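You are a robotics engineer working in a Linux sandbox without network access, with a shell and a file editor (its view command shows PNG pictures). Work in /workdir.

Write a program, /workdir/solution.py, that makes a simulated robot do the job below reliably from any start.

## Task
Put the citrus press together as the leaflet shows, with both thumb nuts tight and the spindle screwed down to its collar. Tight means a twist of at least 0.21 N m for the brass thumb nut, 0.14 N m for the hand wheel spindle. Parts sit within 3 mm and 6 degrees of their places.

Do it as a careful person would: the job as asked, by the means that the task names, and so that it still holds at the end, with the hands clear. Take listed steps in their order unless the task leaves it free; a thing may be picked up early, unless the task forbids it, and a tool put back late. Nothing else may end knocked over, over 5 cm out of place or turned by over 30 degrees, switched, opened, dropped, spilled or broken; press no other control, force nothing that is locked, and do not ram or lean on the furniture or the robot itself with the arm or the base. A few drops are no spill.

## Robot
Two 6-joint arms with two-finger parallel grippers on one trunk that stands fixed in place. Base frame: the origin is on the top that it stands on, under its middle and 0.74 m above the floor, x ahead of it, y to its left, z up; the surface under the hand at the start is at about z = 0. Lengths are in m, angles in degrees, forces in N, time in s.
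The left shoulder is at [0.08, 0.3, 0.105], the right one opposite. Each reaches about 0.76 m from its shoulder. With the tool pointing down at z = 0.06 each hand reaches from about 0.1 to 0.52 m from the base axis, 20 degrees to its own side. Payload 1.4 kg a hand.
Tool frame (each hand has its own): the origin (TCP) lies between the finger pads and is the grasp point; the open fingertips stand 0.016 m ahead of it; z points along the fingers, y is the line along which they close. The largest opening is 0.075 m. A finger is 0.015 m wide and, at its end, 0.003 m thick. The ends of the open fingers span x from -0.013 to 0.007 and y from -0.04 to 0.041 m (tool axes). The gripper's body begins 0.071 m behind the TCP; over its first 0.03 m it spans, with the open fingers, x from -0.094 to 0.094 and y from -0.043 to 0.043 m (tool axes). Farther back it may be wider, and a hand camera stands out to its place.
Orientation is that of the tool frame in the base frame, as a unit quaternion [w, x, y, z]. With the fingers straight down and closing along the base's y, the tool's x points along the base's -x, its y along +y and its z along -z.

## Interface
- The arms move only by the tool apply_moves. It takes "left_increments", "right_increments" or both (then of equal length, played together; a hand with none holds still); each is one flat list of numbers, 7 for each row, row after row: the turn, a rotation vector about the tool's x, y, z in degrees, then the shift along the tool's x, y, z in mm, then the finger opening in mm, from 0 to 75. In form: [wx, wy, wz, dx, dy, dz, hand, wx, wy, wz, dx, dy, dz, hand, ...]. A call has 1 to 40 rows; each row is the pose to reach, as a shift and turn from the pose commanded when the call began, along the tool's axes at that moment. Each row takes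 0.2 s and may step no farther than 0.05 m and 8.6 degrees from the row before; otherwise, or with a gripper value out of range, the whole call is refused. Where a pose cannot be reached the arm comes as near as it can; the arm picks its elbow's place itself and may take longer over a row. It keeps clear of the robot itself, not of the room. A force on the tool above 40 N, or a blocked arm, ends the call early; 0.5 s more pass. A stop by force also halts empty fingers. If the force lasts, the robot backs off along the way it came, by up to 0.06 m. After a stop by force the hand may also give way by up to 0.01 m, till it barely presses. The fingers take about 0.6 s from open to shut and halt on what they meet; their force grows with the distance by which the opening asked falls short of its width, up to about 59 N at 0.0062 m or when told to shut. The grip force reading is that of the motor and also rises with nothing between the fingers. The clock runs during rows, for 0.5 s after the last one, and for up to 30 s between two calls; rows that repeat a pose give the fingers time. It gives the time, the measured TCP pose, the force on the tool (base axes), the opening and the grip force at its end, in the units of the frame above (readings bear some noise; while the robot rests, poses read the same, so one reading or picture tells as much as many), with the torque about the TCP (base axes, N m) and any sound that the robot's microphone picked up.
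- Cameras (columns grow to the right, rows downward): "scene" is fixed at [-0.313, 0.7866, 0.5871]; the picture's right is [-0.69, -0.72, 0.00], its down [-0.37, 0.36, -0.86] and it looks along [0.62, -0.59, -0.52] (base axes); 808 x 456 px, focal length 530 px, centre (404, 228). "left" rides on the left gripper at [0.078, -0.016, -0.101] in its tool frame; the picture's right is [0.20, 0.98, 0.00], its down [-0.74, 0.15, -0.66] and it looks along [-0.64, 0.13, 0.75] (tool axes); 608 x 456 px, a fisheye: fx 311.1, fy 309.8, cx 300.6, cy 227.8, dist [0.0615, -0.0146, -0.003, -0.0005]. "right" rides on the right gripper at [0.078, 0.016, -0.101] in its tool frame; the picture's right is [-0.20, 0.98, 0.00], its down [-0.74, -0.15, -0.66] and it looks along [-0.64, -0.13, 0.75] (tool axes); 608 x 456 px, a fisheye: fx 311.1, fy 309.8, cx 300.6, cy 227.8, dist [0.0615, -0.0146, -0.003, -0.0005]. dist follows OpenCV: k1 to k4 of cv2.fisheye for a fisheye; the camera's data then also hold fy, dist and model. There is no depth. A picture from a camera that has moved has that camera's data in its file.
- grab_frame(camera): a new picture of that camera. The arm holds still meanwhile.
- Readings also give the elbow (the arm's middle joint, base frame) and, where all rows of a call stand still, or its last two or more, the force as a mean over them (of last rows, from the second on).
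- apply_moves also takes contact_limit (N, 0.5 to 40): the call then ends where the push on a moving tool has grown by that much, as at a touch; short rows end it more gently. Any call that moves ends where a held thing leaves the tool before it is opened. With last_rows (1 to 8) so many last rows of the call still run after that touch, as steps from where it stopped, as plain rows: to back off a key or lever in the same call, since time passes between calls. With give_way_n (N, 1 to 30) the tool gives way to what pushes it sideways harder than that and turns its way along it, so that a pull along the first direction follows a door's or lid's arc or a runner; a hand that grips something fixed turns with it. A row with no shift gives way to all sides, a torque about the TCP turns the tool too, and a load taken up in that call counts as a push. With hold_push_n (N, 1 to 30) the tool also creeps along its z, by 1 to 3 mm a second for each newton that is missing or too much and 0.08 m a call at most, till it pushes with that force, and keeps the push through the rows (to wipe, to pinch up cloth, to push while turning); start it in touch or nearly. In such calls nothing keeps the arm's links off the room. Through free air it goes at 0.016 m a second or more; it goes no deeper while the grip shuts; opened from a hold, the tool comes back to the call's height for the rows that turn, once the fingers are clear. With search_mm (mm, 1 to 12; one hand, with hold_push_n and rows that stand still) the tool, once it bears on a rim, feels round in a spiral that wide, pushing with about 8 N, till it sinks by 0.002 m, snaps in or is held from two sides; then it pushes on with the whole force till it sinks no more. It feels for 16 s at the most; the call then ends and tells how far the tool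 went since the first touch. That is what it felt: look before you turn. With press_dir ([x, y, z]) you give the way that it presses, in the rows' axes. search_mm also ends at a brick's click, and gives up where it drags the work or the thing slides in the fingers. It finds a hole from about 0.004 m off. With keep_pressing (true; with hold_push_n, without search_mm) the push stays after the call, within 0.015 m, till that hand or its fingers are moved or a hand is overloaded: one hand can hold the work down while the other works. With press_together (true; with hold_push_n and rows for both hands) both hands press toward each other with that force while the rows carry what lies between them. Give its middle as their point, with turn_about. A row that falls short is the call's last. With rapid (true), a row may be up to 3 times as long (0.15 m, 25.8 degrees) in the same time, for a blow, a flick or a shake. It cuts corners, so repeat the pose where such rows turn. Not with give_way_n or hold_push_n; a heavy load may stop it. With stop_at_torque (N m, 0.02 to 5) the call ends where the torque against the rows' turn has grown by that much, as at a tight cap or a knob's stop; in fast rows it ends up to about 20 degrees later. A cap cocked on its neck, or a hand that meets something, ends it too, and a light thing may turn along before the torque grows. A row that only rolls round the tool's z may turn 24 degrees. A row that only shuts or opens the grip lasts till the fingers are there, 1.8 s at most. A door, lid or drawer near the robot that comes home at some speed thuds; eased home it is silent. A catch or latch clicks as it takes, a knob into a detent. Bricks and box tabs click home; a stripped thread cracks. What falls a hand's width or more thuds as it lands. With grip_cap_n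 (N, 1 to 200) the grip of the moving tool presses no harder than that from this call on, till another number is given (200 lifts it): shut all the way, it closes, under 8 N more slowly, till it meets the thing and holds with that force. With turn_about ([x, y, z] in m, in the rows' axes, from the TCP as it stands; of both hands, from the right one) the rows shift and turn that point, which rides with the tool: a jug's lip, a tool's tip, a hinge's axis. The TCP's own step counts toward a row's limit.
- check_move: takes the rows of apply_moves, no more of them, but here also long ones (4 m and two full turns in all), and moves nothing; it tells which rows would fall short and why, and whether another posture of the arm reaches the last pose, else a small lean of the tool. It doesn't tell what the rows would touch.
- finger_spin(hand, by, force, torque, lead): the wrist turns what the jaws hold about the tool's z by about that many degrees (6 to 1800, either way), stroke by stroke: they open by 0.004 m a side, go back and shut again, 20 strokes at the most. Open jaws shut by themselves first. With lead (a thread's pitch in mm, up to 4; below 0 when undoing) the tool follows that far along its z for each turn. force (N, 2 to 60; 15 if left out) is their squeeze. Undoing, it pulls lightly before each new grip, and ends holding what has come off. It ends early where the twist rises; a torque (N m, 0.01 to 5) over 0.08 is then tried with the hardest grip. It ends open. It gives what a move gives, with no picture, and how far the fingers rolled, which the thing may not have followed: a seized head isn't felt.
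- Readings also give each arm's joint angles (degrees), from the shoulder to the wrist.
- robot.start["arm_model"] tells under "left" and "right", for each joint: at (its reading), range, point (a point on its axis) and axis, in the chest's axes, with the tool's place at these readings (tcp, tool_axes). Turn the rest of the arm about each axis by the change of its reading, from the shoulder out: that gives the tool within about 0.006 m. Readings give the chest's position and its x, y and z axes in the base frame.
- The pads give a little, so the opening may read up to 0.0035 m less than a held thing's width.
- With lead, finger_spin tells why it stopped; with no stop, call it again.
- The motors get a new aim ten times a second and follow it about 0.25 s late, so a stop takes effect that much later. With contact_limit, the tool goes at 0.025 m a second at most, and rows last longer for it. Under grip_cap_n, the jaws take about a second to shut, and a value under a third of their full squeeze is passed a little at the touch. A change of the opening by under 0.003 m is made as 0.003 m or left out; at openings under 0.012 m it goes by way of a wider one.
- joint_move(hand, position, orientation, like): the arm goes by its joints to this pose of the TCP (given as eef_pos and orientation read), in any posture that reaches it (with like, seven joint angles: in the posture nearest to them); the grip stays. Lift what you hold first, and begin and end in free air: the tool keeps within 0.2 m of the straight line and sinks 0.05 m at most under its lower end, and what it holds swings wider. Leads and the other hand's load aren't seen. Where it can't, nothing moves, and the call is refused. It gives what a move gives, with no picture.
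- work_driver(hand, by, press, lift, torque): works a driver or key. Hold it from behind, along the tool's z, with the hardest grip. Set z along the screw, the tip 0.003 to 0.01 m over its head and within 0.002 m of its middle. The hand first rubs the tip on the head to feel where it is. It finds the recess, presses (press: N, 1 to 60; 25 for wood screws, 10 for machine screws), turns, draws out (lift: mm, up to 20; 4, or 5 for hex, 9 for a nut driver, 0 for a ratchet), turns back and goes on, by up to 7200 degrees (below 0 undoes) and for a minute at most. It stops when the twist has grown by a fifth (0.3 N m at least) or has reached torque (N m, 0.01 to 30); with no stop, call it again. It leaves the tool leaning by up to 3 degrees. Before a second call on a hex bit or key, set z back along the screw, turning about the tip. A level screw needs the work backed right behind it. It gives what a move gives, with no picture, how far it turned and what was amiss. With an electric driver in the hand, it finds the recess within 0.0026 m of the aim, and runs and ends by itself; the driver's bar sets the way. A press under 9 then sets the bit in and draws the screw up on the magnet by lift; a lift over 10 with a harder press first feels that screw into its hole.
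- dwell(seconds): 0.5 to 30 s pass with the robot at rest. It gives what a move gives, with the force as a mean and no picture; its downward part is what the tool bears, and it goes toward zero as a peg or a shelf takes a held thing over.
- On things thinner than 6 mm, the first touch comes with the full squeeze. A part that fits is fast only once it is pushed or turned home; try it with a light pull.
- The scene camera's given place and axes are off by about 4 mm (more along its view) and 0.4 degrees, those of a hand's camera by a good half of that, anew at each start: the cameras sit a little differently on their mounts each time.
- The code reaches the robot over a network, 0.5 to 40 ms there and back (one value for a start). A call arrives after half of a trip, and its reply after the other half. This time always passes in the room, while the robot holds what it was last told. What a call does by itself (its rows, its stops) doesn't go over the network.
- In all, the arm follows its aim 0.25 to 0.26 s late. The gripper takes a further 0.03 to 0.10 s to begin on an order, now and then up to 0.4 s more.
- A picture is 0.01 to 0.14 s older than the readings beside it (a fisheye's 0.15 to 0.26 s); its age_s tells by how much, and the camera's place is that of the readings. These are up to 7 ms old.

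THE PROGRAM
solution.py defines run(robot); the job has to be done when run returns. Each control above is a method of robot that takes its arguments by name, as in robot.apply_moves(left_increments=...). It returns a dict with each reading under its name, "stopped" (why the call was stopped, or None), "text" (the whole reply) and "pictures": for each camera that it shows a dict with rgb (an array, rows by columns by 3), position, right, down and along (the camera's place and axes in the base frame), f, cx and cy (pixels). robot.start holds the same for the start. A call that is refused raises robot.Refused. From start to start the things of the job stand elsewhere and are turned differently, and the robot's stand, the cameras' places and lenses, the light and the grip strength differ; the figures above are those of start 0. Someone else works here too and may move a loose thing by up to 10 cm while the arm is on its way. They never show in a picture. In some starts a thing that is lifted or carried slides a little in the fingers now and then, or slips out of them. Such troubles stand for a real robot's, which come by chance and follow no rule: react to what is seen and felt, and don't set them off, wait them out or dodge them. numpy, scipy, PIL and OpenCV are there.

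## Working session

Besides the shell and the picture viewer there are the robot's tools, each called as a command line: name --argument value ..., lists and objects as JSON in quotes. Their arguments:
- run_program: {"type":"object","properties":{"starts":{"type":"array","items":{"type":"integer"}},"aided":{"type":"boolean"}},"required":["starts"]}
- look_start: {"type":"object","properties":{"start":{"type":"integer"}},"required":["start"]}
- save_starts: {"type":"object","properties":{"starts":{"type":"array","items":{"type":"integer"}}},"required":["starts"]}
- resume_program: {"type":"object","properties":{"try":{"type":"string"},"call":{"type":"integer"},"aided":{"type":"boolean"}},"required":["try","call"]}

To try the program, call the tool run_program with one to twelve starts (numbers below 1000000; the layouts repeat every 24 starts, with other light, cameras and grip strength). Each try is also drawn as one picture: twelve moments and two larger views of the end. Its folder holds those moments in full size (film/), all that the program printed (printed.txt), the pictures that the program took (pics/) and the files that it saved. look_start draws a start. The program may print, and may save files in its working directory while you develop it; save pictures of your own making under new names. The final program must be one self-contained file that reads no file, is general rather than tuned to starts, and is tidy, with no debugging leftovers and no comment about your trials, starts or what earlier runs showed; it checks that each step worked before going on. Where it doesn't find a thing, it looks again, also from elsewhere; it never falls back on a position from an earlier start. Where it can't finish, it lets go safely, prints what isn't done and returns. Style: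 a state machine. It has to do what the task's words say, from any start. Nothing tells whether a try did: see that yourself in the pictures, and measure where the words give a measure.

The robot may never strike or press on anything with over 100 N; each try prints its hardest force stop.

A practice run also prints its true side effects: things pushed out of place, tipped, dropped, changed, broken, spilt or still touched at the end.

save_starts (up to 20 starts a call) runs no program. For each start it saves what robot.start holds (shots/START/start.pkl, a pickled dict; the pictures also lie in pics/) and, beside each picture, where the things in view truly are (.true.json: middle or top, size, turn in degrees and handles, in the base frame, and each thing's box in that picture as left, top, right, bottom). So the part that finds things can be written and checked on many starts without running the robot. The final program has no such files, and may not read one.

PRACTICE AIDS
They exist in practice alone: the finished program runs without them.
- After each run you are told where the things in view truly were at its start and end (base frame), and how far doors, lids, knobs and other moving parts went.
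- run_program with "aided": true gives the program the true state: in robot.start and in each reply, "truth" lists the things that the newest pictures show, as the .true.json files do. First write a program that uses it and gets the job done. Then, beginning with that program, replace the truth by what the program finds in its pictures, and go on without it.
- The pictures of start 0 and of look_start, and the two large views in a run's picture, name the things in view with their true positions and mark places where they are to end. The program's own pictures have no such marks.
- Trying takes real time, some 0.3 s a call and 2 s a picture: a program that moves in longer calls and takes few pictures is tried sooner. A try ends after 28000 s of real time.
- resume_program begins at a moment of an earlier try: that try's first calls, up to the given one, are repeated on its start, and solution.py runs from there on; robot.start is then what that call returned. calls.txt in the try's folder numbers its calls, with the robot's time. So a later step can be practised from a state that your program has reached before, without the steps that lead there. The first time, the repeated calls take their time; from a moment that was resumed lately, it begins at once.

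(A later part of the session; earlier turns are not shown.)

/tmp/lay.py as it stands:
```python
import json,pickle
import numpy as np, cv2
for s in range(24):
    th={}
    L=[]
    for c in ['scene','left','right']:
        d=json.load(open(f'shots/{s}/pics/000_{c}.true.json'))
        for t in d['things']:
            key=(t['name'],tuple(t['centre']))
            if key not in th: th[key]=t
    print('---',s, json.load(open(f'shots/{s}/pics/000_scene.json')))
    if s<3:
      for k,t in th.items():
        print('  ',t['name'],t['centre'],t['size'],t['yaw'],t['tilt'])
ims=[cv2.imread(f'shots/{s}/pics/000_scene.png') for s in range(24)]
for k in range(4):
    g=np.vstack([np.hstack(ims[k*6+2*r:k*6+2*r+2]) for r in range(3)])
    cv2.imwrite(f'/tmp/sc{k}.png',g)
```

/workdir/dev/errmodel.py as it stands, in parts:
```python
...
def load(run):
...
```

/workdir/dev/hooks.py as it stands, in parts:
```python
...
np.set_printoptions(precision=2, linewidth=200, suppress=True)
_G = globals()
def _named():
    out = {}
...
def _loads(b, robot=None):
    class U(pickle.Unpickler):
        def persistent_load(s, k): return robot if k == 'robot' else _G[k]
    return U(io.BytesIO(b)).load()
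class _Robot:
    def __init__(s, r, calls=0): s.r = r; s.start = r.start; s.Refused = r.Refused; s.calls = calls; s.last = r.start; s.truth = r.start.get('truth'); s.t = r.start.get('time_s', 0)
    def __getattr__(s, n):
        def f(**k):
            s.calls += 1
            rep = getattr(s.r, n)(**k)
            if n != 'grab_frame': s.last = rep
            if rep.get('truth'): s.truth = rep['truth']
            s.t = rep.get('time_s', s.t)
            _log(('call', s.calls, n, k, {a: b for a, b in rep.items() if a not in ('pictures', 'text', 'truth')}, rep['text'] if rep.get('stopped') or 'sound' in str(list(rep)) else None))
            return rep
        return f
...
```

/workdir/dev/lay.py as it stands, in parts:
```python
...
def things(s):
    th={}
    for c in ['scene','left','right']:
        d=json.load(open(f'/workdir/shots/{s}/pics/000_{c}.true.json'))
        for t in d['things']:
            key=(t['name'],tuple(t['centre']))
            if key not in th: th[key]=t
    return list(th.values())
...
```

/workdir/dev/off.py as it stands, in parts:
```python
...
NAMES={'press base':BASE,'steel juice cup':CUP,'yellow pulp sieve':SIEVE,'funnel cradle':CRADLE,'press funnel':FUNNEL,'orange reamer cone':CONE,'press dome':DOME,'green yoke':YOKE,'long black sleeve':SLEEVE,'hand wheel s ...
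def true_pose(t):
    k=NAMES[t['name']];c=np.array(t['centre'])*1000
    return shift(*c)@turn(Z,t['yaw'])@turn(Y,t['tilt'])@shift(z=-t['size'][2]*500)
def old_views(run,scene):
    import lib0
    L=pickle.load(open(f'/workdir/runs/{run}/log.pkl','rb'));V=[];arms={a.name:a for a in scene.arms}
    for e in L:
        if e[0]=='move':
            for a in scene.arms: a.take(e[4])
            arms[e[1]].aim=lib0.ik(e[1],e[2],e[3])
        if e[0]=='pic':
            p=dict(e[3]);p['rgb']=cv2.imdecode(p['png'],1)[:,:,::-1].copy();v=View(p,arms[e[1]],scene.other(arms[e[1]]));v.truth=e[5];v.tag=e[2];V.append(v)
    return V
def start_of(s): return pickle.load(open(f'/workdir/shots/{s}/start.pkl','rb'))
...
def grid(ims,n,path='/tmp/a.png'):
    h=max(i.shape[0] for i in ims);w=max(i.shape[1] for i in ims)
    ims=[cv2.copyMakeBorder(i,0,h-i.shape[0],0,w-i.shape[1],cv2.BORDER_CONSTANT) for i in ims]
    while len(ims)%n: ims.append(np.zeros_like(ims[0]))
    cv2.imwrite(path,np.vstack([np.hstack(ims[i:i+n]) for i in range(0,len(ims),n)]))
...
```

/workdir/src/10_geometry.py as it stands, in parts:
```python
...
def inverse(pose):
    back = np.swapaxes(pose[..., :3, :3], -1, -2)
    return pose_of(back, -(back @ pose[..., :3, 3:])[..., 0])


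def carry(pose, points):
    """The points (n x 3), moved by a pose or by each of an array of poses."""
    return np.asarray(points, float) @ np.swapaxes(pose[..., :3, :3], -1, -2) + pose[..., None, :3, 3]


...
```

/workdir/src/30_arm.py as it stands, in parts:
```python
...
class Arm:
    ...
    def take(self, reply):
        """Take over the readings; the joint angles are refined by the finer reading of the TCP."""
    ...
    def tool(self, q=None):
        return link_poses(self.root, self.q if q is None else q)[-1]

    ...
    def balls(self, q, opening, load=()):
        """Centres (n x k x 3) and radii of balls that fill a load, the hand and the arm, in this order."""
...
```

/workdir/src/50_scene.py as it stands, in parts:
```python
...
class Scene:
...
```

run_program --starts '[24,25,26,27,28,29,30,31,32,33,34,35]' --aided true

```text
start 24: the program ran to its end; ended at 91 s after 55 calls; force stops 0; side effects: none; picture: runs/011_start24/film.png
truly, at the start (base frame, m): press base middle [0.307, 0.029, 0.121], turned -95.0 degrees; steel juice cup middle [0.166, 0.151, 0.025], turned 4.0 degrees; yellow pulp sieve middle [0.282, 0.266, 0.013], turned -61.0 degrees; funnel cradle middle [0.167, 0.446, 0.006], turned -10.0 degrees; press funnel middle [0.138, -0.082, 0.022], turned -130.0 degrees; orange reamer cone middle [0.458, 0.072, 0.021], turned -145.0 degrees; press dome middle [0.346, -0.336, 0.029], turned 41.0 degrees; green yoke middle [0.417, 0.273, 0.007], turned -109.0 degrees; long black sleeve middle [0.419, -0.08, 0.055], turned -89.0 degrees; long black sleeve middle [0.42, -0.132, 0.055], turned -89.0 degrees; hand wheel spindle middle [0.22, -0.296, 0.016], turned -31.0 degrees; brass thumb nut middle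 [0.125, 0.09, 0.008], turned 0.0 degrees; brass thumb nut middle [0.589, 0.008, 0.008], turned 73.0 degrees; beech peg board middle [0.42, -0.142, 0.025], turned -89.0 degrees; leaflet middle [0.585, 0.399, 0.133], turned -93.0 degrees
truly, at the end (base frame, m): press base middle [0.307, 0.029, 0.121], turned -95.0 degrees; steel juice cup middle [0.166, 0.151, 0.025], turned 4.0 degrees; yellow pulp sieve middle [0.282, 0.266, 0.013], turned -61.0 degrees; funnel cradle middle [0.167, 0.446, 0.006], turned -10.0 degrees; press funnel middle [0.138, -0.082, 0.022], turned -130.0 degrees; orange reamer cone middle [0.458, 0.072, 0.021], turned -145.0 degrees; press dome middle [0.346, -0.336, 0.029], turned 41.0 degrees; green yoke middle [0.417, 0.273, 0.007], turned -109.0 degrees; long black sleeve middle [0.419, -0.08, 0.055], turned -89.0 degrees; long black sleeve middle [0.42, -0.132, 0.055], turned -89.0 degrees; hand wheel spindle middle [0.22, -0.296, 0.016], turned -31.0 degrees; brass thumb nut middle [0.125, 0.09, 0.008], turned 0.0 degrees; brass thumb nut middle [0.589, 0.008, 0.008], turned 73.0 degrees; blue tasting glass middle [0.23, 0.775, 0.033], turned 90.0 degrees; green tasting glass middle [0.33, 0.775, 0.033], turned 90.0 degrees; gold top knob middle [0.42, 0.745, 0.022], turned 90.0 degrees
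left [-31.7  -15.47  95.94  63.33 -21.5   85.56]
left [-83.63 -31.95 117.02  51.46  26.86   0.65]
left [-84.77 -39.73 121.34  68.39  52.96 -83.39]
left [-12.09 -15.44 107.59  56.72 -49.33   7.54]
right [   0.92   -7.99   92.64   75.58   57.77 -103.94]
right [ 62.17  20.31  59.49  83.69 -14.65 -60.52]
right [ 36.7  -21.58 109.21  44.53  24.37 -21.66]
right [ 78.35  -6.47  91.7   63.05 -45.6    7.97]
ok 91.2

start 25: the program ran to its end; ended at 92 s after 55 calls; force stops 0; side effects: none; picture: runs/011_start25/film.png
truly, at the start (base frame, m): press base middle [0.434, 0.142, 0.121], turned -13.0 degrees; steel juice cup middle [0.218, 0.3, 0.025], turned 153.0 degrees; yellow pulp sieve middle [0.155, 0.162, 0.013], turned -33.0 degrees; funnel cradle middle [0.335, 0.364, 0.006], turned 79.0 degrees; press funnel middle [0.272, 0.2, 0.022], turned 7.0 degrees; orange reamer cone middle [0.193, 0.061, 0.021], turned 148.0 degrees; press dome middle [0.28, -0.277, 0.029], turned 61.0 degrees; green yoke middle [0.434, 0.544, 0.007], turned -92.0 degrees; long black sleeve middle [0.488, -0.038, 0.055], turned -108.0 degrees; long black sleeve middle [0.472, -0.088, 0.055], turned -108.0 degrees; hand wheel spindle middle [0.315, 0.01, 0.016], turned -124.0 degrees; brass thumb nut middle [0.327, -0.115, 0.008], turned 162.0 degrees; brass thumb nut middle [0.087, 0.001, 0.008], turned 86.0 degrees; beech peg board middle [0.469, -0.097, 0.025], turned -108.0 degrees; leaflet middle [0.587, 0.456, 0.133], turned -91.0 degrees
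truly, at the end (base frame, m): press base middle [0.434, 0.142, 0.121], turned -13.0 degrees; steel juice cup middle [0.218, 0.3, 0.025], turned 153.0 degrees; yellow pulp sieve middle [0.155, 0.162, 0.013], turned -33.0 degrees; funnel cradle middle [0.335, 0.364, 0.006], turned 79.0 degrees; press funnel middle [0.272, 0.2, 0.022], turned 7.0 degrees; orange reamer cone middle [0.193, 0.061, 0.021], turned 148.0 degrees; press dome middle [0.28, -0.277, 0.029], turned 61.0 degrees; green yoke middle [0.434, 0.544, 0.007], turned -92.0 degrees; long black sleeve middle [0.488, -0.038, 0.055], turned -108.0 degrees; long black sleeve middle [0.472, -0.088, 0.055], turned -108.0 degrees; hand wheel spindle middle [0.315, 0.01, 0.016], turned -124.0 degrees; brass thumb nut middle [0.327, -0.115, 0.008], turned 162.0 degrees; brass thumb nut middle [0.087, 0.001, 0.008], turned 86.0 degrees
left [ 19.61  -6.14  99.42  64.81 -48.75 112.87]
left [-26.83 -37.93 122.31  44.    16.05  34.88]
left [-17.95  17.52  58.07  83.2    1.88  40.5 ]
left [-53.85  -3.26  89.01  69.26  51.99 -31.54]
right [ 29.36   5.81  87.43  50.64  42.86 -77.04]
right [ 66.14  39.34  40.94  74.15 -24.91  -0.89]
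right [ 70.18  28.58  61.23  81.04 -37.17 110.91]
right [31.72 12.86 82.71 41.37 12.53 -4.93]
ok 91.8

start 26: the program ran to its end; ended at 91 s after 55 calls; force stops 0; side effects: none; picture: runs/011_start26/film.png
truly, at the start (base frame, m): press base middle [0.246, 0.007, 0.121], turned -180.0 degrees; steel juice cup middle [0.187, 0.243, 0.025], turned -99.0 degrees; yellow pulp sieve middle [0.201, 0.368, 0.013], turned 15.0 degrees; funnel cradle middle [0.32, 0.323, 0.006], turned -88.0 degrees; press funnel middle [0.292, -0.126, 0.022], turned -63.0 degrees; press dome middle [0.247, -0.274, 0.029], turned 121.0 degrees; green yoke middle [0.426, 0.382, 0.007], turned 97.0 degrees; long black sleeve middle [0.404, -0.034, 0.055], turned -95.0 degrees; long black sleeve middle [0.4, -0.086, 0.055], turned -95.0 degrees; hand wheel spindle middle [0.463, 0.098, 0.016], turned 85.0 degrees; brass thumb nut middle [0.269, 0.105, 0.008], turned -91.0 degrees; brass thumb nut middle [0.498, 0.0, 0.008], turned 57.0 degrees; leaflet middle [0.569, 0.351, 0.133], turned -91.0 degrees; beech peg board middle [0.399, -0.096, 0.025], turned -95.0 degrees
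truly, at the end (base frame, m): press base middle [0.246, 0.007, 0.121], turned -180.0 degrees; steel juice cup middle [0.187, 0.243, 0.025], turned -99.0 degrees; yellow pulp sieve middle [0.201, 0.368, 0.013], turned 15.0 degrees; funnel cradle middle [0.32, 0.323, 0.006], turned -88.0 degrees; press funnel middle [0.292, -0.126, 0.022], turned -63.0 degrees; orange reamer cone middle [0.014, -0.126, 0.021], turned 92.0 degrees; press dome middle [0.247, -0.274, 0.029], turned 121.0 degrees; green yoke middle [0.426, 0.382, 0.007], turned 97.0 degrees; long black sleeve middle [0.404, -0.034, 0.055], turned -95.0 degrees; long black sleeve middle [0.4, -0.086, 0.055], turned -95.0 degrees; hand wheel spindle middle [0.463, 0.098, 0.016], turned 85.0 degrees; brass thumb nut middle [0.269, 0.105, 0.008], turned -91.0 degrees; brass thumb nut middle [0.498, 0.0, 0.008], turned 57.0 degrees
left [-39.72 -19.32  98.4   65.22 -22.73  87.14]
left [-69.96  -7.06  91.03  75.84  27.86  14.85]
left [-101.29  -40.49  120.33   78.28   55.86  -93.58]
left [-18.85 -18.12 108.88  61.26 -51.04  11.72]
right [  12.84  -13.76   90.71   83.67   53.9  -104.39]
right [ 60.84 -34.4  118.42  47.55  -1.95 -35.96]
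right [108.12 -32.32 109.39  76.09 -52.35  15.65]
right [ 34.27   9.76  67.89  79.59  25.51 -40.  ]
ok 91.1

start 27: the program ran to its end; ended at 95 s after 55 calls; force stops 0; side effects: none; picture: runs/011_start27/film.png
truly, at the start (base frame, m): press base middle [0.324, -0.065, 0.121], turned 95.0 degrees; steel juice cup middle [0.17, -0.054, 0.025], turned 85.0 degrees; yellow pulp sieve middle [0.168, 0.095, 0.013], turned -14.0 degrees; funnel cradle middle [0.291, 0.157, 0.006], turned -99.0 degrees; press funnel middle [0.165, -0.193, 0.022], turned 168.0 degrees; orange reamer cone middle [0.375, -0.276, 0.021], turned -68.0 degrees; press dome middle [0.214, -0.526, 0.029], turned 4.0 degrees; green yoke middle [0.439, 0.122, 0.007], turned 88.0 degrees; long black sleeve middle [0.482, -0.326, 0.055], turned -98.0 degrees; hand wheel spindle middle [0.534, -0.496, 0.016], turned -6.0 degrees; brass thumb nut middle [0.339, -0.471, 0.008], turned -29.0 degrees; brass thumb nut middle [0.518, -0.157, 0.008], turned 140.0 degrees; beech peg board middle [0.473, -0.388, 0.025], turned -98.0 degrees; leaflet middle [0.589, 0.17, 0.133], turned -90.0 degrees; gold top knob middle [0.42, 0.545, 0.022], turned 90.0 degrees; green tasting glass middle [0.33, 0.575, 0.033], turned 90.0 degrees
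truly, at the end (base frame, m): press base middle [0.324, -0.065, 0.121], turned 95.0 degrees; steel juice cup middle [0.17, -0.054, 0.025], turned 85.0 degrees; yellow pulp sieve middle [0.168, 0.095, 0.013], turned -14.0 degrees; funnel cradle middle [0.291, 0.157, 0.006], turned -99.0 degrees; press funnel middle [0.165, -0.193, 0.022], turned 168.0 degrees; orange reamer cone middle [0.375, -0.276, 0.021], turned -68.0 degrees; press dome middle [0.214, -0.526, 0.029], turned 4.0 degrees; green yoke middle [0.439, 0.122, 0.007], turned 88.0 degrees; long black sleeve middle [0.482, -0.326, 0.055], turned -98.0 degrees; long black sleeve middle [0.474, -0.378, 0.055], turned -98.0 degrees; hand wheel spindle middle [0.534, -0.496, 0.016], turned -6.0 degrees; brass thumb nut middle [0.339, -0.471, 0.008], turned -29.0 degrees; brass thumb nut middle [0.518, -0.157, 0.008], turned 140.0 degrees; gold top knob middle [0.42, 0.545, 0.022], turned 90.0 degrees; beech peg board middle [0.473, -0.388, 0.025], turned -98.0 degrees
left [-16.74  -0.45  94.96  58.15 -47.08 105.54]
left [-63.6   -8.89  94.74  46.71   7.74  33.01]
left [-77.55  12.26  71.64  82.14  47.9  -59.94]
left [-21.14  33.58  55.26  80.93 -36.35  38.52]
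right [  51.8     4.1    76.93   74.96   -6.67 -103.34]
right [ 16.28 -47.41 124.58  43.85  29.25 -51.35]
right [ 85.72 -33.09 117.5   61.91 -55.87   5.37]
right [ 39.94 -11.04  87.39  75.29  -8.86 -19.24]
ok 94.7

start 28: the program crashed; ended at 40 s after 27 calls; force stops 0; side effects: none; picture: runs/011_start28/film.png
truly, at the start (base frame, m): press base middle [0.428, 0.25, 0.121], turned 168.0 degrees; steel juice cup middle [0.37, 0.088, 0.025], turned 137.0 degrees; yellow pulp sieve middle [0.488, 0.486, 0.013], turned 64.0 degrees; funnel cradle middle [0.601, 0.391, 0.006], turned -130.0 degrees; press funnel middle [0.193, 0.034, 0.022], turned 139.0 degrees; orange reamer cone middle [0.53, 0.006, 0.021], turned 26.0 degrees; press dome middle [0.056, -0.109, 0.029], turned 132.0 degrees; green yoke middle [0.677, 0.263, 0.007], turned -151.0 degrees; long black sleeve middle [0.341, -0.035, 0.055], turned -125.0 degrees; long black sleeve middle [0.311, -0.077, 0.055], turned -125.0 degrees; hand wheel spindle middle [0.355, -0.157, 0.016], turned -84.0 degrees; brass thumb nut middle [0.075, 0.157, 0.008], turned -73.0 degrees; brass thumb nut middle [0.297, 0.146, 0.008], turned 9.0 degrees; beech peg board middle [0.305, -0.085, 0.025], turned -125.0 degrees
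truly, at the end (base frame, m): press base middle [0.428, 0.25, 0.121], turned 168.0 degrees; steel juice cup middle [0.37, 0.088, 0.025], turned 137.0 degrees; yellow pulp sieve middle [0.488, 0.486, 0.013], turned 64.0 degrees; funnel cradle middle [0.601, 0.391, 0.006], turned -130.0 degrees; press funnel middle [0.193, 0.034, 0.022], turned 139.0 degrees; orange reamer cone middle [0.53, 0.006, 0.021], turned 26.0 degrees; press dome middle [0.056, -0.109, 0.029], turned 132.0 degrees; green yoke middle [0.677, 0.263, 0.007], turned -151.0 degrees; long black sleeve middle [0.341, -0.035, 0.055], turned -125.0 degrees; long black sleeve middle [0.311, -0.077, 0.055], turned -125.0 degrees; hand wheel spindle middle [0.355, -0.157, 0.016], turned -84.0 degrees; brass thumb nut middle [0.075, 0.157, 0.008], turned -73.0 degrees; brass thumb nut middle [0.297, 0.146, 0.008], turned 9.0 degrees; beech peg board middle [0.305, -0.085, 0.025], turned -125.0 degrees
Traceback (most recent call last):
  File "solution.py", line 1273, in run
    rig.follow(arm, [q]); rig.look(arm)
    ~~~~~~~~~~^^^^^^^^^^
  File "solution.py", line 1163, in follow
    self.must_play(arm, np.vstack(aims + [here]), grip)
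    ~~~~~~~~~~~~~~^^^^^^^^^^^^^^^^^^^^^^^^^^^^^^^^^^^^^
  File "solution.py", line 1149, in must_play
    raise Setback(f'the {arm.name} arm was stopped ({cut})')
<run_path>.Setback: the right arm was stopped (stopped in row 3 (right hand): the arm was blocked; the commanded pose is now the measured one)

start 29: the program crashed; ended at 48 s after 35 calls; force stops 0; side effects: none; picture: runs/011_start29/film.png
truly, at the start (base frame, m): press base middle [0.486, 0.036, 0.121], turned -34.0 degrees; steel juice cup middle [0.299, 0.143, 0.025], turned 115.0 degrees; yellow pulp sieve middle [0.551, 0.172, 0.013], turned 148.0 degrees; funnel cradle middle [0.58, 0.374, 0.006], turned -111.0 degrees; press funnel middle [0.366, 0.317, 0.022], turned -17.0 degrees; orange reamer cone middle [0.047, 0.101, 0.021], turned 168.0 degrees; press dome middle [0.335, -0.08, 0.029], turned -169.0 degrees; green yoke middle [0.671, 0.273, 0.007], turned -126.0 degrees; long black sleeve middle [0.241, 0.066, 0.055], turned -113.0 degrees; long black sleeve middle [0.221, 0.018, 0.055], turned -113.0 degrees; hand wheel spindle middle [0.248, -0.175, 0.016], turned -29.0 degrees; brass thumb nut middle [0.068, -0.169, 0.008], turned -45.0 degrees; brass thumb nut middle [0.425, -0.063, 0.008], turned -116.0 degrees; beech peg board middle [0.217, 0.009, 0.025], turned -113.0 degrees; leaflet middle [0.808, 0.186, 0.133], turned -137.0 degrees
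truly, at the end (base frame, m): press base middle [0.486, 0.036, 0.121], turned -34.0 degrees; steel juice cup middle [0.299, 0.143, 0.025], turned 115.0 degrees; yellow pulp sieve middle [0.551, 0.172, 0.013], turned 148.0 degrees; funnel cradle middle [0.58, 0.374, 0.006], turned -111.0 degrees; press funnel middle [0.366, 0.317, 0.022], turned -17.0 degrees; orange reamer cone middle [0.047, 0.101, 0.021], turned 168.0 degrees; press dome middle [0.335, -0.08, 0.029], turned -169.0 degrees; green yoke middle [0.671, 0.273, 0.007], turned -126.0 degrees; long black sleeve middle [0.241, 0.066, 0.055], turned -113.0 degrees; long black sleeve middle [0.221, 0.018, 0.055], turned -113.0 degrees; hand wheel spindle middle [0.248, -0.175, 0.016], turned -29.0 degrees; brass thumb nut middle [0.068, -0.169, 0.008], turned -45.0 degrees; brass thumb nut middle [0.425, -0.063, 0.008], turned -116.0 degrees
Traceback (most recent call last):
  File "solution.py", line 1273, in run
    rig.follow(arm, [q]); rig.look(arm)
    ~~~~~~~~~~^^^^^^^^^^
  File "solution.py", line 1163, in follow
    self.must_play(arm, np.vstack(aims + [here]), grip)
    ~~~~~~~~~~~~~~^^^^^^^^^^^^^^^^^^^^^^^^^^^^^^^^^^^^^
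  File "solution.py", line 1149, in must_play
    raise Setback(f'the {arm.name} arm was stopped ({cut})')
<run_path>.Setback: the right arm was stopped (stopped in row 8 (right hand): the arm was blocked; the commanded pose is now the measured one)

start 30: the program ran to its end; ended at 91 s after 55 calls; force stops 0; side effects: none; picture: runs/011_start30/film.png
truly, at the start (base frame, m): press base middle [0.317, 0.231, 0.121], turned -104.0 degrees; steel juice cup middle [0.174, 0.331, 0.025], turned -154.0 degrees; yellow pulp sieve middle [0.137, 0.448, 0.013], turned 107.0 degrees; funnel cradle middle [0.33, 0.44, 0.006], turned -90.0 degrees; press funnel middle [0.143, 0.008, 0.022], turned 20.0 degrees; orange reamer cone middle [0.072, -0.097, 0.021], turned -83.0 degrees; press dome middle [0.299, 0.049, 0.029], turned -80.0 degrees; green yoke middle [0.41, 0.471, 0.007], turned -87.0 degrees; long black sleeve middle [0.539, 0.076, 0.055], turned -119.0 degrees; long black sleeve middle [0.514, 0.03, 0.055], turned -119.0 degrees; hand wheel spindle middle [0.328, -0.26, 0.016], turned -60.0 degrees; brass thumb nut middle [0.293, -0.138, 0.008], turned -54.0 degrees; brass thumb nut middle [0.491, 0.163, 0.008], turned -151.0 degrees; leaflet middle [0.564, 0.422, 0.133], turned -93.0 degrees; beech peg board middle [0.509, 0.022, 0.025], turned -119.0 degrees
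truly, at the end (base frame, m): press base middle [0.317, 0.231, 0.121], turned -104.0 degrees; steel juice cup middle [0.174, 0.331, 0.025], turned -154.0 degrees; yellow pulp sieve middle [0.137, 0.448, 0.013], turned 107.0 degrees; funnel cradle middle [0.33, 0.44, 0.006], turned -90.0 degrees; press funnel middle [0.143, 0.008, 0.022], turned 20.0 degrees; orange reamer cone middle [0.072, -0.097, 0.021], turned -83.0 degrees; press dome middle [0.299, 0.049, 0.029], turned -80.0 degrees; green yoke middle [0.41, 0.471, 0.007], turned -87.0 degrees; long black sleeve middle [0.539, 0.076, 0.055], turned -119.0 degrees; long black sleeve middle [0.514, 0.03, 0.055], turned -119.0 degrees; hand wheel spindle middle [0.328, -0.26, 0.016], turned -60.0 degrees; brass thumb nut middle [0.293, -0.138, 0.008], turned -54.0 degrees; brass thumb nut middle [0.491, 0.163, 0.008], turned -151.0 degrees; leaflet middle [0.564, 0.422, 0.133], turned -93.0 degrees
left [ 11.36 -32.37 103.77  76.54 -26.91  95.37]
left [-43.85 -41.21 109.57  68.29  21.84  19.31]
left [ 21.95 -33.01 108.55  77.09 -27.25  13.52]
left [-78.29 -43.32 117.44  83.22  44.59 -68.62]
right [ 54.29  22.58  64.33  64.95  28.57 -74.46]
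right [ 79.1   41.39  36.26  78.11 -27.14   6.42]
right [ 76.54  -1.82  95.9   28.84 -23.09 -23.54]
right [ 84.46  11.34  80.9   43.01 -36.51  69.42]
ok 90.6

start 31: the program ran to its end; ended at 89 s after 55 calls; force stops 0; side effects: none; picture: runs/011_start31/film.png
truly, at the start (base frame, m): press base middle [0.311, 0.098, 0.121], turned -89.0 degrees; steel juice cup middle [0.19, 0.216, 0.025], turned 135.0 degrees; yellow pulp sieve middle [0.199, 0.473, 0.013], turned 37.0 degrees; funnel cradle middle [0.353, 0.351, 0.006], turned -92.0 degrees; press funnel middle [0.543, -0.075, 0.022], turned -45.0 degrees; press dome middle [0.277, -0.399, 0.029], turned 151.0 degrees; green yoke middle [0.451, 0.444, 0.007], turned 93.0 degrees; long black sleeve middle [0.364, -0.131, 0.055], turned -80.0 degrees; long black sleeve middle [0.373, -0.182, 0.055], turned -80.0 degrees; hand wheel spindle middle [0.44, 0.041, 0.016], turned -11.0 degrees; brass thumb nut middle [0.213, 0.036, 0.008], turned -8.0 degrees; brass thumb nut middle [0.232, -0.269, 0.008], turned 24.0 degrees; beech peg board middle [0.374, -0.192, 0.025], turned -80.0 degrees; leaflet middle [0.587, 0.355, 0.133], turned -90.0 degrees
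truly, at the end (base frame, m): press base middle [0.311, 0.098, 0.121], turned -89.0 degrees; steel juice cup middle [0.19, 0.216, 0.025], turned 135.0 degrees; yellow pulp sieve middle [0.199, 0.473, 0.013], turned 37.0 degrees; funnel cradle middle [0.353, 0.351, 0.006], turned -92.0 degrees; press funnel middle [0.543, -0.075, 0.022], turned -45.0 degrees; orange reamer cone middle [0.122, 0.061, 0.021], turned -85.0 degrees; press dome middle [0.277, -0.399, 0.029], turned 151.0 degrees; green yoke middle [0.451, 0.444, 0.007], turned 93.0 degrees; long black sleeve middle [0.364, -0.131, 0.055], turned -80.0 degrees; long black sleeve middle [0.373, -0.182, 0.055], turned -80.0 degrees; hand wheel spindle middle [0.44, 0.041, 0.016], turned -11.0 degrees; brass thumb nut middle [0.213, 0.036, 0.008], turned -8.0 degrees; brass thumb nut middle [0.232, -0.269, 0.008], turned 24.0 degrees; blue tasting glass middle [0.23, 0.775, 0.033], turned 90.0 degrees; green tasting glass middle [0.33, 0.775, 0.033], turned 90.0 degrees; gold top knob middle [0.42, 0.745, 0.022], turned 90.0 degrees
left [-18.95 -23.57 100.9   67.9  -23.66  89.1 ]
left [-35.51   4.27  69.01  82.79   2.44  14.62]
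left [-87.39 -34.1  117.77  67.81  54.9   -9.47]
left [-18.23 -49.49 126.32  52.89 -22.17  -3.  ]
right [  28.05   19.88   57.78   79.88   39.97 -111.24]
right [ 44.99 -24.28 117.38  24.92  18.35 -44.32]
right [ 85.     8.39  77.22  69.48 -49.85   4.17]
right [ 33.36  21.66  71.91  71.34  22.39 -16.71]
ok 89.4

start 32: the program ran to its end; ended at 89 s after 55 calls; force stops 0; side effects: none; picture: runs/011_start32/film.png
truly, at the start (base frame, m): press base middle [0.372, 0.182, 0.121], turned -90.0 degrees; steel juice cup middle [0.27, 0.344, 0.025], turned -161.0 degrees; yellow pulp sieve middle [0.223, 0.12, 0.013], turned -11.0 degrees; funnel cradle middle [0.096, 0.498, 0.006], turned -5.0 degrees; press funnel middle [0.23, 0.229, 0.022], turned -123.0 degrees; orange reamer cone middle [0.243, -0.113, 0.021], turned 74.0 degrees; press dome middle [0.356, -0.257, 0.029], turned -106.0 degrees; green yoke middle [0.387, 0.492, 0.007], turned -82.0 degrees; long black sleeve middle [0.457, 0.029, 0.055], turned -94.0 degrees; long black sleeve middle [0.453, -0.023, 0.055], turned -94.0 degrees; hand wheel spindle middle [0.515, -0.017, 0.015], turned -174.0 degrees; brass thumb nut middle [0.179, 0.023, 0.008], turned -18.0 degrees; brass thumb nut middle [0.257, -0.031, 0.008], turned -173.0 degrees; leaflet middle [0.561, 0.502, 0.133], turned -88.0 degrees; beech peg board middle [0.452, -0.032, 0.025], turned -94.0 degrees
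truly, at the end (base frame, m): press base middle [0.372, 0.182, 0.121], turned -90.0 degrees; steel juice cup middle [0.27, 0.344, 0.025], turned -161.0 degrees; yellow pulp sieve middle [0.223, 0.12, 0.013], turned -11.0 degrees; funnel cradle middle [0.096, 0.498, 0.006], turned -5.0 degrees; press funnel middle [0.23, 0.229, 0.022], turned -123.0 degrees; orange reamer cone middle [0.243, -0.113, 0.021], turned 74.0 degrees; press dome middle [0.356, -0.257, 0.029], turned -106.0 degrees; green yoke middle [0.387, 0.492, 0.007], turned -82.0 degrees; long black sleeve middle [0.457, 0.029, 0.055], turned -94.0 degrees; long black sleeve middle [0.453, -0.023, 0.055], turned -94.0 degrees; hand wheel spindle middle [0.515, -0.017, 0.015], turned -174.0 degrees; brass thumb nut middle [0.179, 0.023, 0.008], turned -18.0 degrees; brass thumb nut middle [0.257, -0.031, 0.008], turned -173.0 degrees; leaflet middle [0.561, 0.502, 0.133], turned -88.0 degrees
left [ -2.38 -21.6  100.13  66.29 -22.52  87.92]
left [-14.34 -24.56 103.26  62.32   4.33   8.02]
left [-48.36 -38.91 119.57  75.86  45.58 -74.12]
left [ 32.59 -28.18 117.73  69.63 -58.13  30.69]
right [ 43.85  15.75  79.02  45.31  19.23 -71.97]
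right [ 77.44  36.77  42.9   71.44 -48.35  52.94]
right [56.33 33.56 36.92 79.49  8.93 -6.53]
right [ 79.31   2.62  86.62  45.75 -42.    -5.79]
ok 89.1

start 33: the program crashed; ended at 32 s after 21 calls; force stops 1, the hardest at 49 N; side effects: none; picture: runs/011_start33/film.png
truly, at the start (base frame, m): press base middle [0.35, 0.085, 0.121], turned -133.0 degrees; steel juice cup middle [0.432, -0.054, 0.025], turned 139.0 degrees; yellow pulp sieve middle [0.236, 0.185, 0.013], turned -132.0 degrees; funnel cradle middle [0.284, 0.405, 0.006], turned 37.0 degrees; press funnel middle [0.142, 0.112, 0.022], turned -57.0 degrees; orange reamer cone middle [0.194, 0.017, 0.021], turned 121.0 degrees; press dome middle [0.11, -0.117, 0.029], turned 124.0 degrees; green yoke middle [0.546, 0.255, 0.007], turned -149.0 degrees; long black sleeve middle [0.387, -0.171, 0.055], turned -163.0 degrees; long black sleeve middle [0.337, -0.186, 0.055], turned -163.0 degrees; hand wheel spindle middle [0.206, -0.214, 0.016], turned -94.0 degrees; brass thumb nut middle [-0.113, -0.091, 0.008], turned -31.0 degrees; brass thumb nut middle [0.296, 0.23, 0.008], turned -61.0 degrees; beech peg board middle [0.327, -0.188, 0.025], turned -163.0 degrees; leaflet middle [0.767, 0.161, 0.133], turned -130.0 degrees
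truly, at the end (base frame, m): press base middle [0.35, 0.085, 0.121], turned -133.0 degrees; steel juice cup middle [0.432, -0.054, 0.025], turned 139.0 degrees; yellow pulp sieve middle [0.236, 0.185, 0.013], turned -132.0 degrees; funnel cradle middle [0.284, 0.405, 0.006], turned 37.0 degrees; press funnel middle [0.142, 0.112, 0.022], turned -57.0 degrees; orange reamer cone middle [0.194, 0.017, 0.021], turned 121.0 degrees; press dome middle [0.11, -0.117, 0.029], turned 124.0 degrees; green yoke middle [0.546, 0.255, 0.007], turned -149.0 degrees; long black sleeve middle [0.387, -0.171, 0.055], turned -163.0 degrees; long black sleeve middle [0.337, -0.186, 0.055], turned -163.0 degrees; hand wheel spindle middle [0.206, -0.214, 0.016], turned -94.0 degrees; brass thumb nut middle [-0.113, -0.091, 0.008], turned -31.0 degrees; brass thumb nut middle [0.296, 0.23, 0.008], turned -61.0 degrees; beech peg board middle [0.327, -0.188, 0.025], turned -163.0 degrees
Traceback (most recent call last):
  File "solution.py", line 1273, in run
    rig.follow(arm, [q]); rig.look(arm)
    ~~~~~~~~~~^^^^^^^^^^
  File "solution.py", line 1163, in follow
    self.must_play(arm, np.vstack(aims + [here]), grip)
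    ~~~~~~~~~~~~~~^^^^^^^^^^^^^^^^^^^^^^^^^^^^^^^^^^^^^
  File "solution.py", line 1149, in must_play
    raise Setback(f'the {arm.name} arm was stopped ({cut})')
<run_path>.Setback: the right arm was stopped (stopped in row 11 (right hand): the force on the tool passed its limit at 49 N (the readings are from after the stop); the commanded pose is now the measured one)

start 34: the program ran to its end; ended at 96 s after 55 calls; force stops 0; side effects: none; picture: runs/011_start34/film.png
truly, at the start (base frame, m): press base middle [0.344, -0.13, 0.121], turned 74.0 degrees; steel juice cup middle [0.13, -0.037, 0.025], turned 138.0 degrees; yellow pulp sieve middle [0.159, 0.135, 0.013], turned -31.0 degrees; funnel cradle middle [0.344, 0.173, 0.006], turned -83.0 degrees; press funnel middle [0.126, -0.42, 0.022], turned 63.0 degrees; orange reamer cone middle [0.421, -0.51, 0.021], turned 150.0 degrees; press dome middle [0.245, -0.521, 0.029], turned 122.0 degrees; green yoke middle [0.429, 0.104, 0.007], turned -88.0 degrees; long black sleeve middle [0.414, -0.298, 0.055], turned -106.0 degrees; long black sleeve middle [0.4, -0.348, 0.055], turned -106.0 degrees; hand wheel spindle middle [0.477, -0.277, 0.016], turned -136.0 degrees; brass thumb nut middle [0.295, -0.301, 0.008], turned 163.0 degrees; brass thumb nut middle [0.217, -0.349, 0.008], turned 115.0 degrees; beech peg board middle [0.397, -0.358, 0.025], turned -106.0 degrees; leaflet middle [0.579, 0.132, 0.133], turned -95.0 degrees; gold top knob middle [0.42, 0.545, 0.022], turned 90.0 degrees
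truly, at the end (base frame, m): press base middle [0.344, -0.13, 0.121], turned 74.0 degrees; steel juice cup middle [0.13, -0.037, 0.025], turned 138.0 degrees; yellow pulp sieve middle [0.159, 0.135, 0.013], turned -31.0 degrees; funnel cradle middle [0.344, 0.173, 0.006], turned -83.0 degrees; press funnel middle [0.126, -0.42, 0.022], turned 63.0 degrees; orange reamer cone middle [0.421, -0.51, 0.021], turned 150.0 degrees; press dome middle [0.245, -0.521, 0.029], turned 122.0 degrees; green yoke middle [0.429, 0.104, 0.007], turned -88.0 degrees; long black sleeve middle [0.414, -0.298, 0.055], turned -106.0 degrees; long black sleeve middle [0.4, -0.348, 0.055], turned -106.0 degrees; hand wheel spindle middle [0.477, -0.277, 0.016], turned -136.0 degrees; brass thumb nut middle [0.295, -0.301, 0.008], turned 163.0 degrees; brass thumb nut middle [0.217, -0.349, 0.008], turned 115.0 degrees; green tasting glass middle [0.33, 0.575, 0.033], turned 90.0 degrees; green tasting glass middle [0.23, 0.67, 0.033], turned 90.0 degrees; pink tasting glass middle [0.33, 0.67, 0.033], turned 90.0 degrees
left [-30.87  22.66  66.27  78.64 -51.93 108.  ]
left [-57.87 -14.57 109.86  32.37  13.74  36.18]
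left [-75.99  26.11  53.04  82.69  46.79 -54.29]
left [-51.21  31.09  39.09  73.71  -5.54  45.45]
right [  42.14   -0.63   82.05   74.83   -7.25 -102.33]
right [-27.84 -18.78 113.93  78.36  61.92 -39.1 ]
right [ 46.5  -36.4  113.78  56.78 -21.95 -19.64]
right [ 81.04 -30.11 111.93  72.4  -52.61  55.84]
ok 95.9

start 35: the program ran to its end; ended at 90 s after 55 calls; force stops 0; side effects: none; picture: runs/011_start35/film.png
truly, at the start (base frame, m): press base middle [0.239, 0.181, 0.121], turned -49.0 degrees; steel juice cup middle [0.185, 0.435, 0.025], turned -155.0 degrees; yellow pulp sieve middle [0.3, 0.462, 0.013], turned -8.0 degrees; funnel cradle middle [0.14, 0.603, 0.006], turned 6.0 degrees; press funnel middle [0.499, 0.289, 0.022], turned 23.0 degrees; orange reamer cone middle [0.239, 0.006, 0.021], turned -90.0 degrees; press dome middle [0.112, -0.145, 0.029], turned 52.0 degrees; green yoke middle [0.368, 0.674, 0.007], turned 108.0 degrees; long black sleeve middle [0.558, 0.132, 0.055], turned -116.0 degrees; long black sleeve middle [0.535, 0.085, 0.055], turned -116.0 degrees; hand wheel spindle middle [0.569, 0.037, 0.016], turned 82.0 degrees; brass thumb nut middle [0.375, -0.022, 0.008], turned 106.0 degrees; brass thumb nut middle [0.447, -0.059, 0.008], turned 166.0 degrees; beech peg board middle [0.531, 0.076, 0.025], turned -116.0 degrees; leaflet middle [0.591, 0.576, 0.133], turned -91.0 degrees
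truly, at the end (base frame, m): press base middle [0.239, 0.181, 0.121], turned -49.0 degrees; steel juice cup middle [0.185, 0.435, 0.025], turned -155.0 degrees; yellow pulp sieve middle [0.3, 0.462, 0.013], turned -8.0 degrees; funnel cradle middle [0.14, 0.603, 0.006], turned 6.0 degrees; press funnel middle [0.499, 0.289, 0.022], turned 23.0 degrees; orange reamer cone middle [0.239, 0.006, 0.021], turned -90.0 degrees; press dome middle [0.112, -0.145, 0.029], turned 52.0 degrees; green yoke middle [0.368, 0.674, 0.007], turned 108.0 degrees; long black sleeve middle [0.558, 0.132, 0.055], turned -116.0 degrees; long black sleeve middle [0.535, 0.085, 0.055], turned -116.0 degrees; hand wheel spindle middle [0.569, 0.037, 0.016], turned 82.0 degrees; brass thumb nut middle [0.375, -0.022, 0.008], turned 106.0 degrees; brass thumb nut middle [0.447, -0.059, 0.008], turned 166.0 degrees; leaflet middle [0.591, 0.576, 0.133], turned -91.0 degrees
left [  8.27 -24.58  98.39  80.96 -25.14  48.83]
left [-41.33 -23.31  95.66  82.57  -0.81  92.14]
left [-33.84 -37.39 103.58  75.97   1.32  32.53]
left [-52.6  -34.98 100.9   81.04  25.38  -8.72]
right [  42.8    30.78   41.43   82.96   38.95 -107.7 ]
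right [ 58.74 -15.4  111.62  21.32  16.71 -43.27]
right [ 93.77  16.41  67.44  67.84 -48.48  -0.03]
right [ 56.67  19.61  51.35  72.93  27.63 -18.8 ]
ok 89.5
```

```bash
cd /workdir; ls runs/011_start33/film; python3 - <<'E'
import cv2,glob,numpy as np
ims=[]
for s in (28,29,33):
    f=sorted(glob.glob(f'runs/011_start{s}/film/*'))
    print(s,[x.split('/')[-1] for x in f[-4:]])
    im=cv2.imread(f'runs/011_start{s}/film.png');print(im.shape)
    ims.append(im[im.shape[0]*3//5:])
cv2.imwrite('/tmp/a.png',cv2.resize(np.vstack(ims),None,fx=.7,fy=.7,interpolation=cv2.INTER_AREA))
E
```

```text
00_0s.png
01_7s.png
02_7s.png
03_13s.png
04_13s.png
05_18s.png
06_18s.png
07_24s.png
08_24s.png
09_30s.png
10_30s.png
11_32s.png
28 ['08_34s.png', '09_39s.png', '10_39s.png', '11_40s.png']
(1000, 1280, 3)
29 ['08_39s.png', '09_44s.png', '10_44s.png', '11_48s.png']
(1000, 1280, 3)
33 ['08_24s.png', '09_30s.png', '10_30s.png', '11_32s.png']
(1000, 1280, 3)
```

View /tmp/a.png

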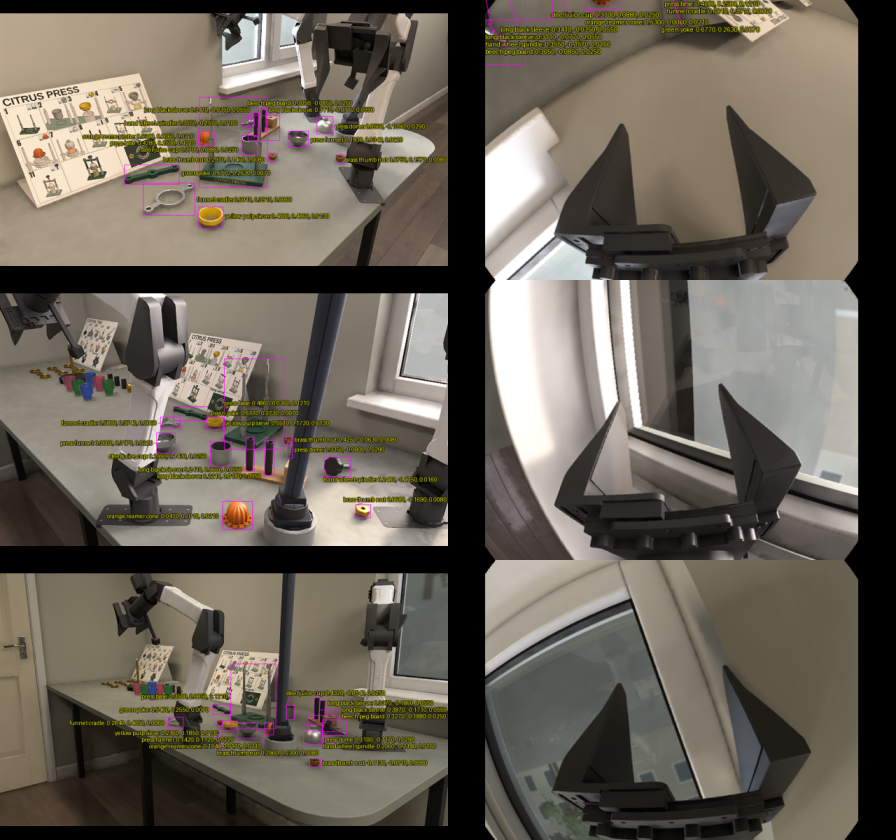

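```bash
cd /workdir; cat > /tmp/c.py <<'E'
exec(open('/workdir/dev/off.py').read())
from lay import things
import json
for s in range(24):
    T=things(s);st=start_of(s);sc=Scene(st)
    lf=[t for t in T if t['name']=='leaflet'];g=[t for t in T if 'gold top' in t['name']]
    if not lf: print(s,'no leaflet');continue
    P=true_pose(lf[0]);inv=inverse(P)
    f=carry(inv,[a.foot[:3,3] for a in sc.arms]+[a.tool()[:3,3] for a in sc.arms]+[sc.fixtures[2][1][:3,3]])
    far=max(carry(inv,[np.array(t['centre'])*1000 for t in T if t['name'] in NAMES and t['name']!='leaflet'])[:,1])
    print(s,lf[0]['yaw'],g[0]['yaw'] if g else None,'feet',f[:2,:2].round().tolist(),'tcp',f[2:4,1].round(),'far part',round(far),[a.tool()[:3,3].round().tolist() for a in sc.arms],sorted(set(t['name'] for t in T)-set(NAMES))[:0])
print(sorted(set(t['name'] for s in range(24) for t in things(s))-set(NAMES)))
for r in (28,29,33):
    L=[]
    with open(f'runs/011_start{r}/log.pkl','rb') as f:
        while 1:
            try: L.append(pickle.load(f))
            except EOFError: break
    c=[e for e in L if e[0]=='call'][-1];sc=Scene(L[0][1]);R=sc.arms[1];R.take(c[4]);R.aim=R.read
    lf=[t for t in things(r-24) if t['name']=='leaflet'];lf=lf or [t for e in L if e[0]=='view' for t in e[3] if t['name']=='leaflet']
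    c,rr=R.balls(R.q,75);p=carry(inverse(true_pose(lf[0])),c[0]);i=(p[:,1]+rr).argmax();print(r,R.read,p[i],rr[i],i)
E
python3 /tmp/c.py
```

```text
0 -93.0 None feet [[126.0, -519.0], [726.0, -488.0]] tcp [-184. -155.] far part 24 [[395.0, 294.0, 127.0], [393.0, -295.0, 130.0]] []
1 -91.0 None feet [[165.0, -524.0], [765.0, -514.0]] tcp [-190. -179.] far part -90 [[394.0, 295.0, 117.0], [395.0, -294.0, 122.0]] []
2 -91.0 None feet [[60.0, -508.0], [660.0, -497.0]] tcp [-176. -163.] far part -65 [[392.0, 295.0, 119.0], [394.0, -295.0, 124.0]] []
3 -90.0 90.0 feet [[-130.0, -529.0], [470.0, -529.0]] tcp [-194. -193.] far part -55 [[395.0, 295.0, 117.0], [396.0, -294.0, 122.0]] []
4 no leaflet
5 -137.0 None feet [[469.0, -593.0], [879.0, -155.0]] tcp [-362.    8.] far part -79 [[394.0, 295.0, 127.0], [383.0, -221.0, 131.0]] []
6 -93.0 None feet [[148.0, -497.0], [747.0, -466.0]] tcp [-163. -131.] far part -7 [[395.0, 299.0, 113.0], [395.0, -295.0, 122.0]] []
7 -90.0 None feet [[55.0, -527.0], [655.0, -527.0]] tcp [-192. -190.] far part -44 [[395.0, 295.0, 116.0], [397.0, -295.0, 121.0]] []
8 -88.0 None feet [[184.0, -508.0], [784.0, -529.0]] tcp [-174. -193.] far part -64 [[394.0, 298.0, 113.0], [395.0, -295.0, 122.0]] []
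9 -130.0 None feet [[348.0, -631.0], [808.0, -245.0]] tcp [-372.  -47.] far part -78 [[394.0, 295.0, 126.0], [386.0, -221.0, 123.0]] []
10 -95.0 90.0 feet [[-122.0, -532.0], [475.0, -479.0]] tcp [-199. -146.] far part -66 [[393.0, 295.0, 122.0], [395.0, -294.0, 127.0]] []
11 -91.0 None feet [[285.0, -526.0], [885.0, -516.0]] tcp [-189. -181.] far part -13 [[397.0, 295.0, 115.0], [395.0, -295.0, 122.0]] []
12 -89.0 None feet [[247.0, -533.0], [847.0, -544.0]] tcp [-199. -208.] far part -141 [[394.0, 295.0, 118.0], [396.0, -295.0, 122.0]] []
13 -90.0 None feet [[131.0, -486.0], [731.0, -486.0]] tcp [-151. -152.] far part -97 [[395.0, 295.0, 121.0], [394.0, -295.0, 129.0]] []
14 -100.0 None feet [[377.0, -422.0], [968.0, -318.0]] tcp [-91.  13.] far part 66 [[396.0, 302.0, 119.0], [396.0, -295.0, 125.0]] []
15 -90.0 None feet [[170.0, -529.0], [770.0, -529.0]] tcp [-194. -195.] far part -138 [[395.0, 295.0, 127.0], [394.0, -296.0, 131.0]] []
16 -90.0 None feet [[65.0, -517.0], [665.0, -517.0]] tcp [-186. -181.] far part -72 [[391.0, 294.0, 121.0], [396.0, -295.0, 122.0]] []
17 no leaflet
18 -94.0 None feet [[215.0, -506.0], [813.0, -464.0]] tcp [-171. -130.] far part -43 [[396.0, 295.0, 110.0], [396.0, -296.0, 122.0]] []
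19 -85.0 90.0 feet [[-57.0, -490.0], [541.0, -542.0]] tcp [-157. -208.] far part -86 [[394.0, 296.0, 117.0], [395.0, -295.0, 122.0]] []
20 -89.0 None feet [[256.0, -540.0], [856.0, -551.0]] tcp [-205. -215.] far part -106 [[395.0, 296.0, 117.0], [396.0, -295.0, 122.0]] []
21 -91.0 90.0 feet [[38.0, -525.0], [638.0, -514.0]] tcp [-191. -180.] far part -26 [[393.0, 294.0, 125.0], [394.0, -295.0, 124.0]] []
22 -89.0 None feet [[196.0, -515.0], [796.0, -526.0]] tcp [-180. -194.] far part -85 [[396.0, 295.0, 125.0], [392.0, -295.0, 129.0]] []
23 -89.0 None feet [[190.0, -529.0], [790.0, -540.0]] tcp [-194. -204.] far part -85 [[396.0, 295.0, 117.0], [396.0, -295.0, 122.0]] []
['gold top knob', 'green tasting glass']
28 [ 1.41 13.65 51.84 70.31 25.79 58.8 ] [663.3   61.6  511.14] 37.0 43
29 [-66.32  -0.51  67.07  77.38  35.8   59.3 ] [946.32 203.39 422.27] 13.0 13
33 [-16.52 -11.66  78.48  60.66 -11.16  21.31] [731.21  75.39 326.07] 5.0 16
```

```bash
cd /workdir; cat >> dev/off.py <<'E'
import zlib,io
_hk=open('/workdir/dev/hooks.py').read()
exec(_hk[:_hk.index('class _Robot')].replace("_G = globals()","_G = globals()\nclass _Robot: pass"))
def entries(run):
    with open(f'/workdir/runs/{run}/log.pkl','rb') as f:
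        while 1:
            try: yield pickle.load(f)
            except EOFError: return
def snap(e,start):
    sc,v=_loads(zlib.decompress(e[2]));sc.fixtures=Scene(start).fixtures;v.rgb=cv2.imdecode(v.rgb,1);v.truth=e[3];return sc,v
def views_of(run):
    """fresh scene + all views of a run, bound to it"""
    V=[]
    for e in entries(run):
        if e[0]=='start': st=e[1];sc=Scene(st)
        if e[0]=='view':
            _,v=snap(e,st);v.arm=sc.arms[v.arm.side<0];V.append(v)
    T={(t['name'],tuple(t['centre'])):t for t in st.get('truth',[])+[t for v in V for t in v.truth or []]}
    return sc,V,list(T.values()),st
E
cat > /tmp/c.py <<'E'
exec(open('/workdir/dev/off.py').read())
ims=[]
for r in (29,33,28):
    sc,V,T,st=views_of(f'011_start{r}')
    ims+=[cv2.resize(V[i].rgb[::-1,::-1,::-1],None,fx=.5,fy=.5,interpolation=cv2.INTER_AREA) for i in (0,1,2,4)]
    ims+=[cv2.resize(st['pictures']['right']['rgb'][::-1,::-1,::-1],None,fx=.5,fy=.5,interpolation=cv2.INTER_AREA)]
grid(ims,5)
E
python3 /tmp/c.py
```

```text
(no output)
```

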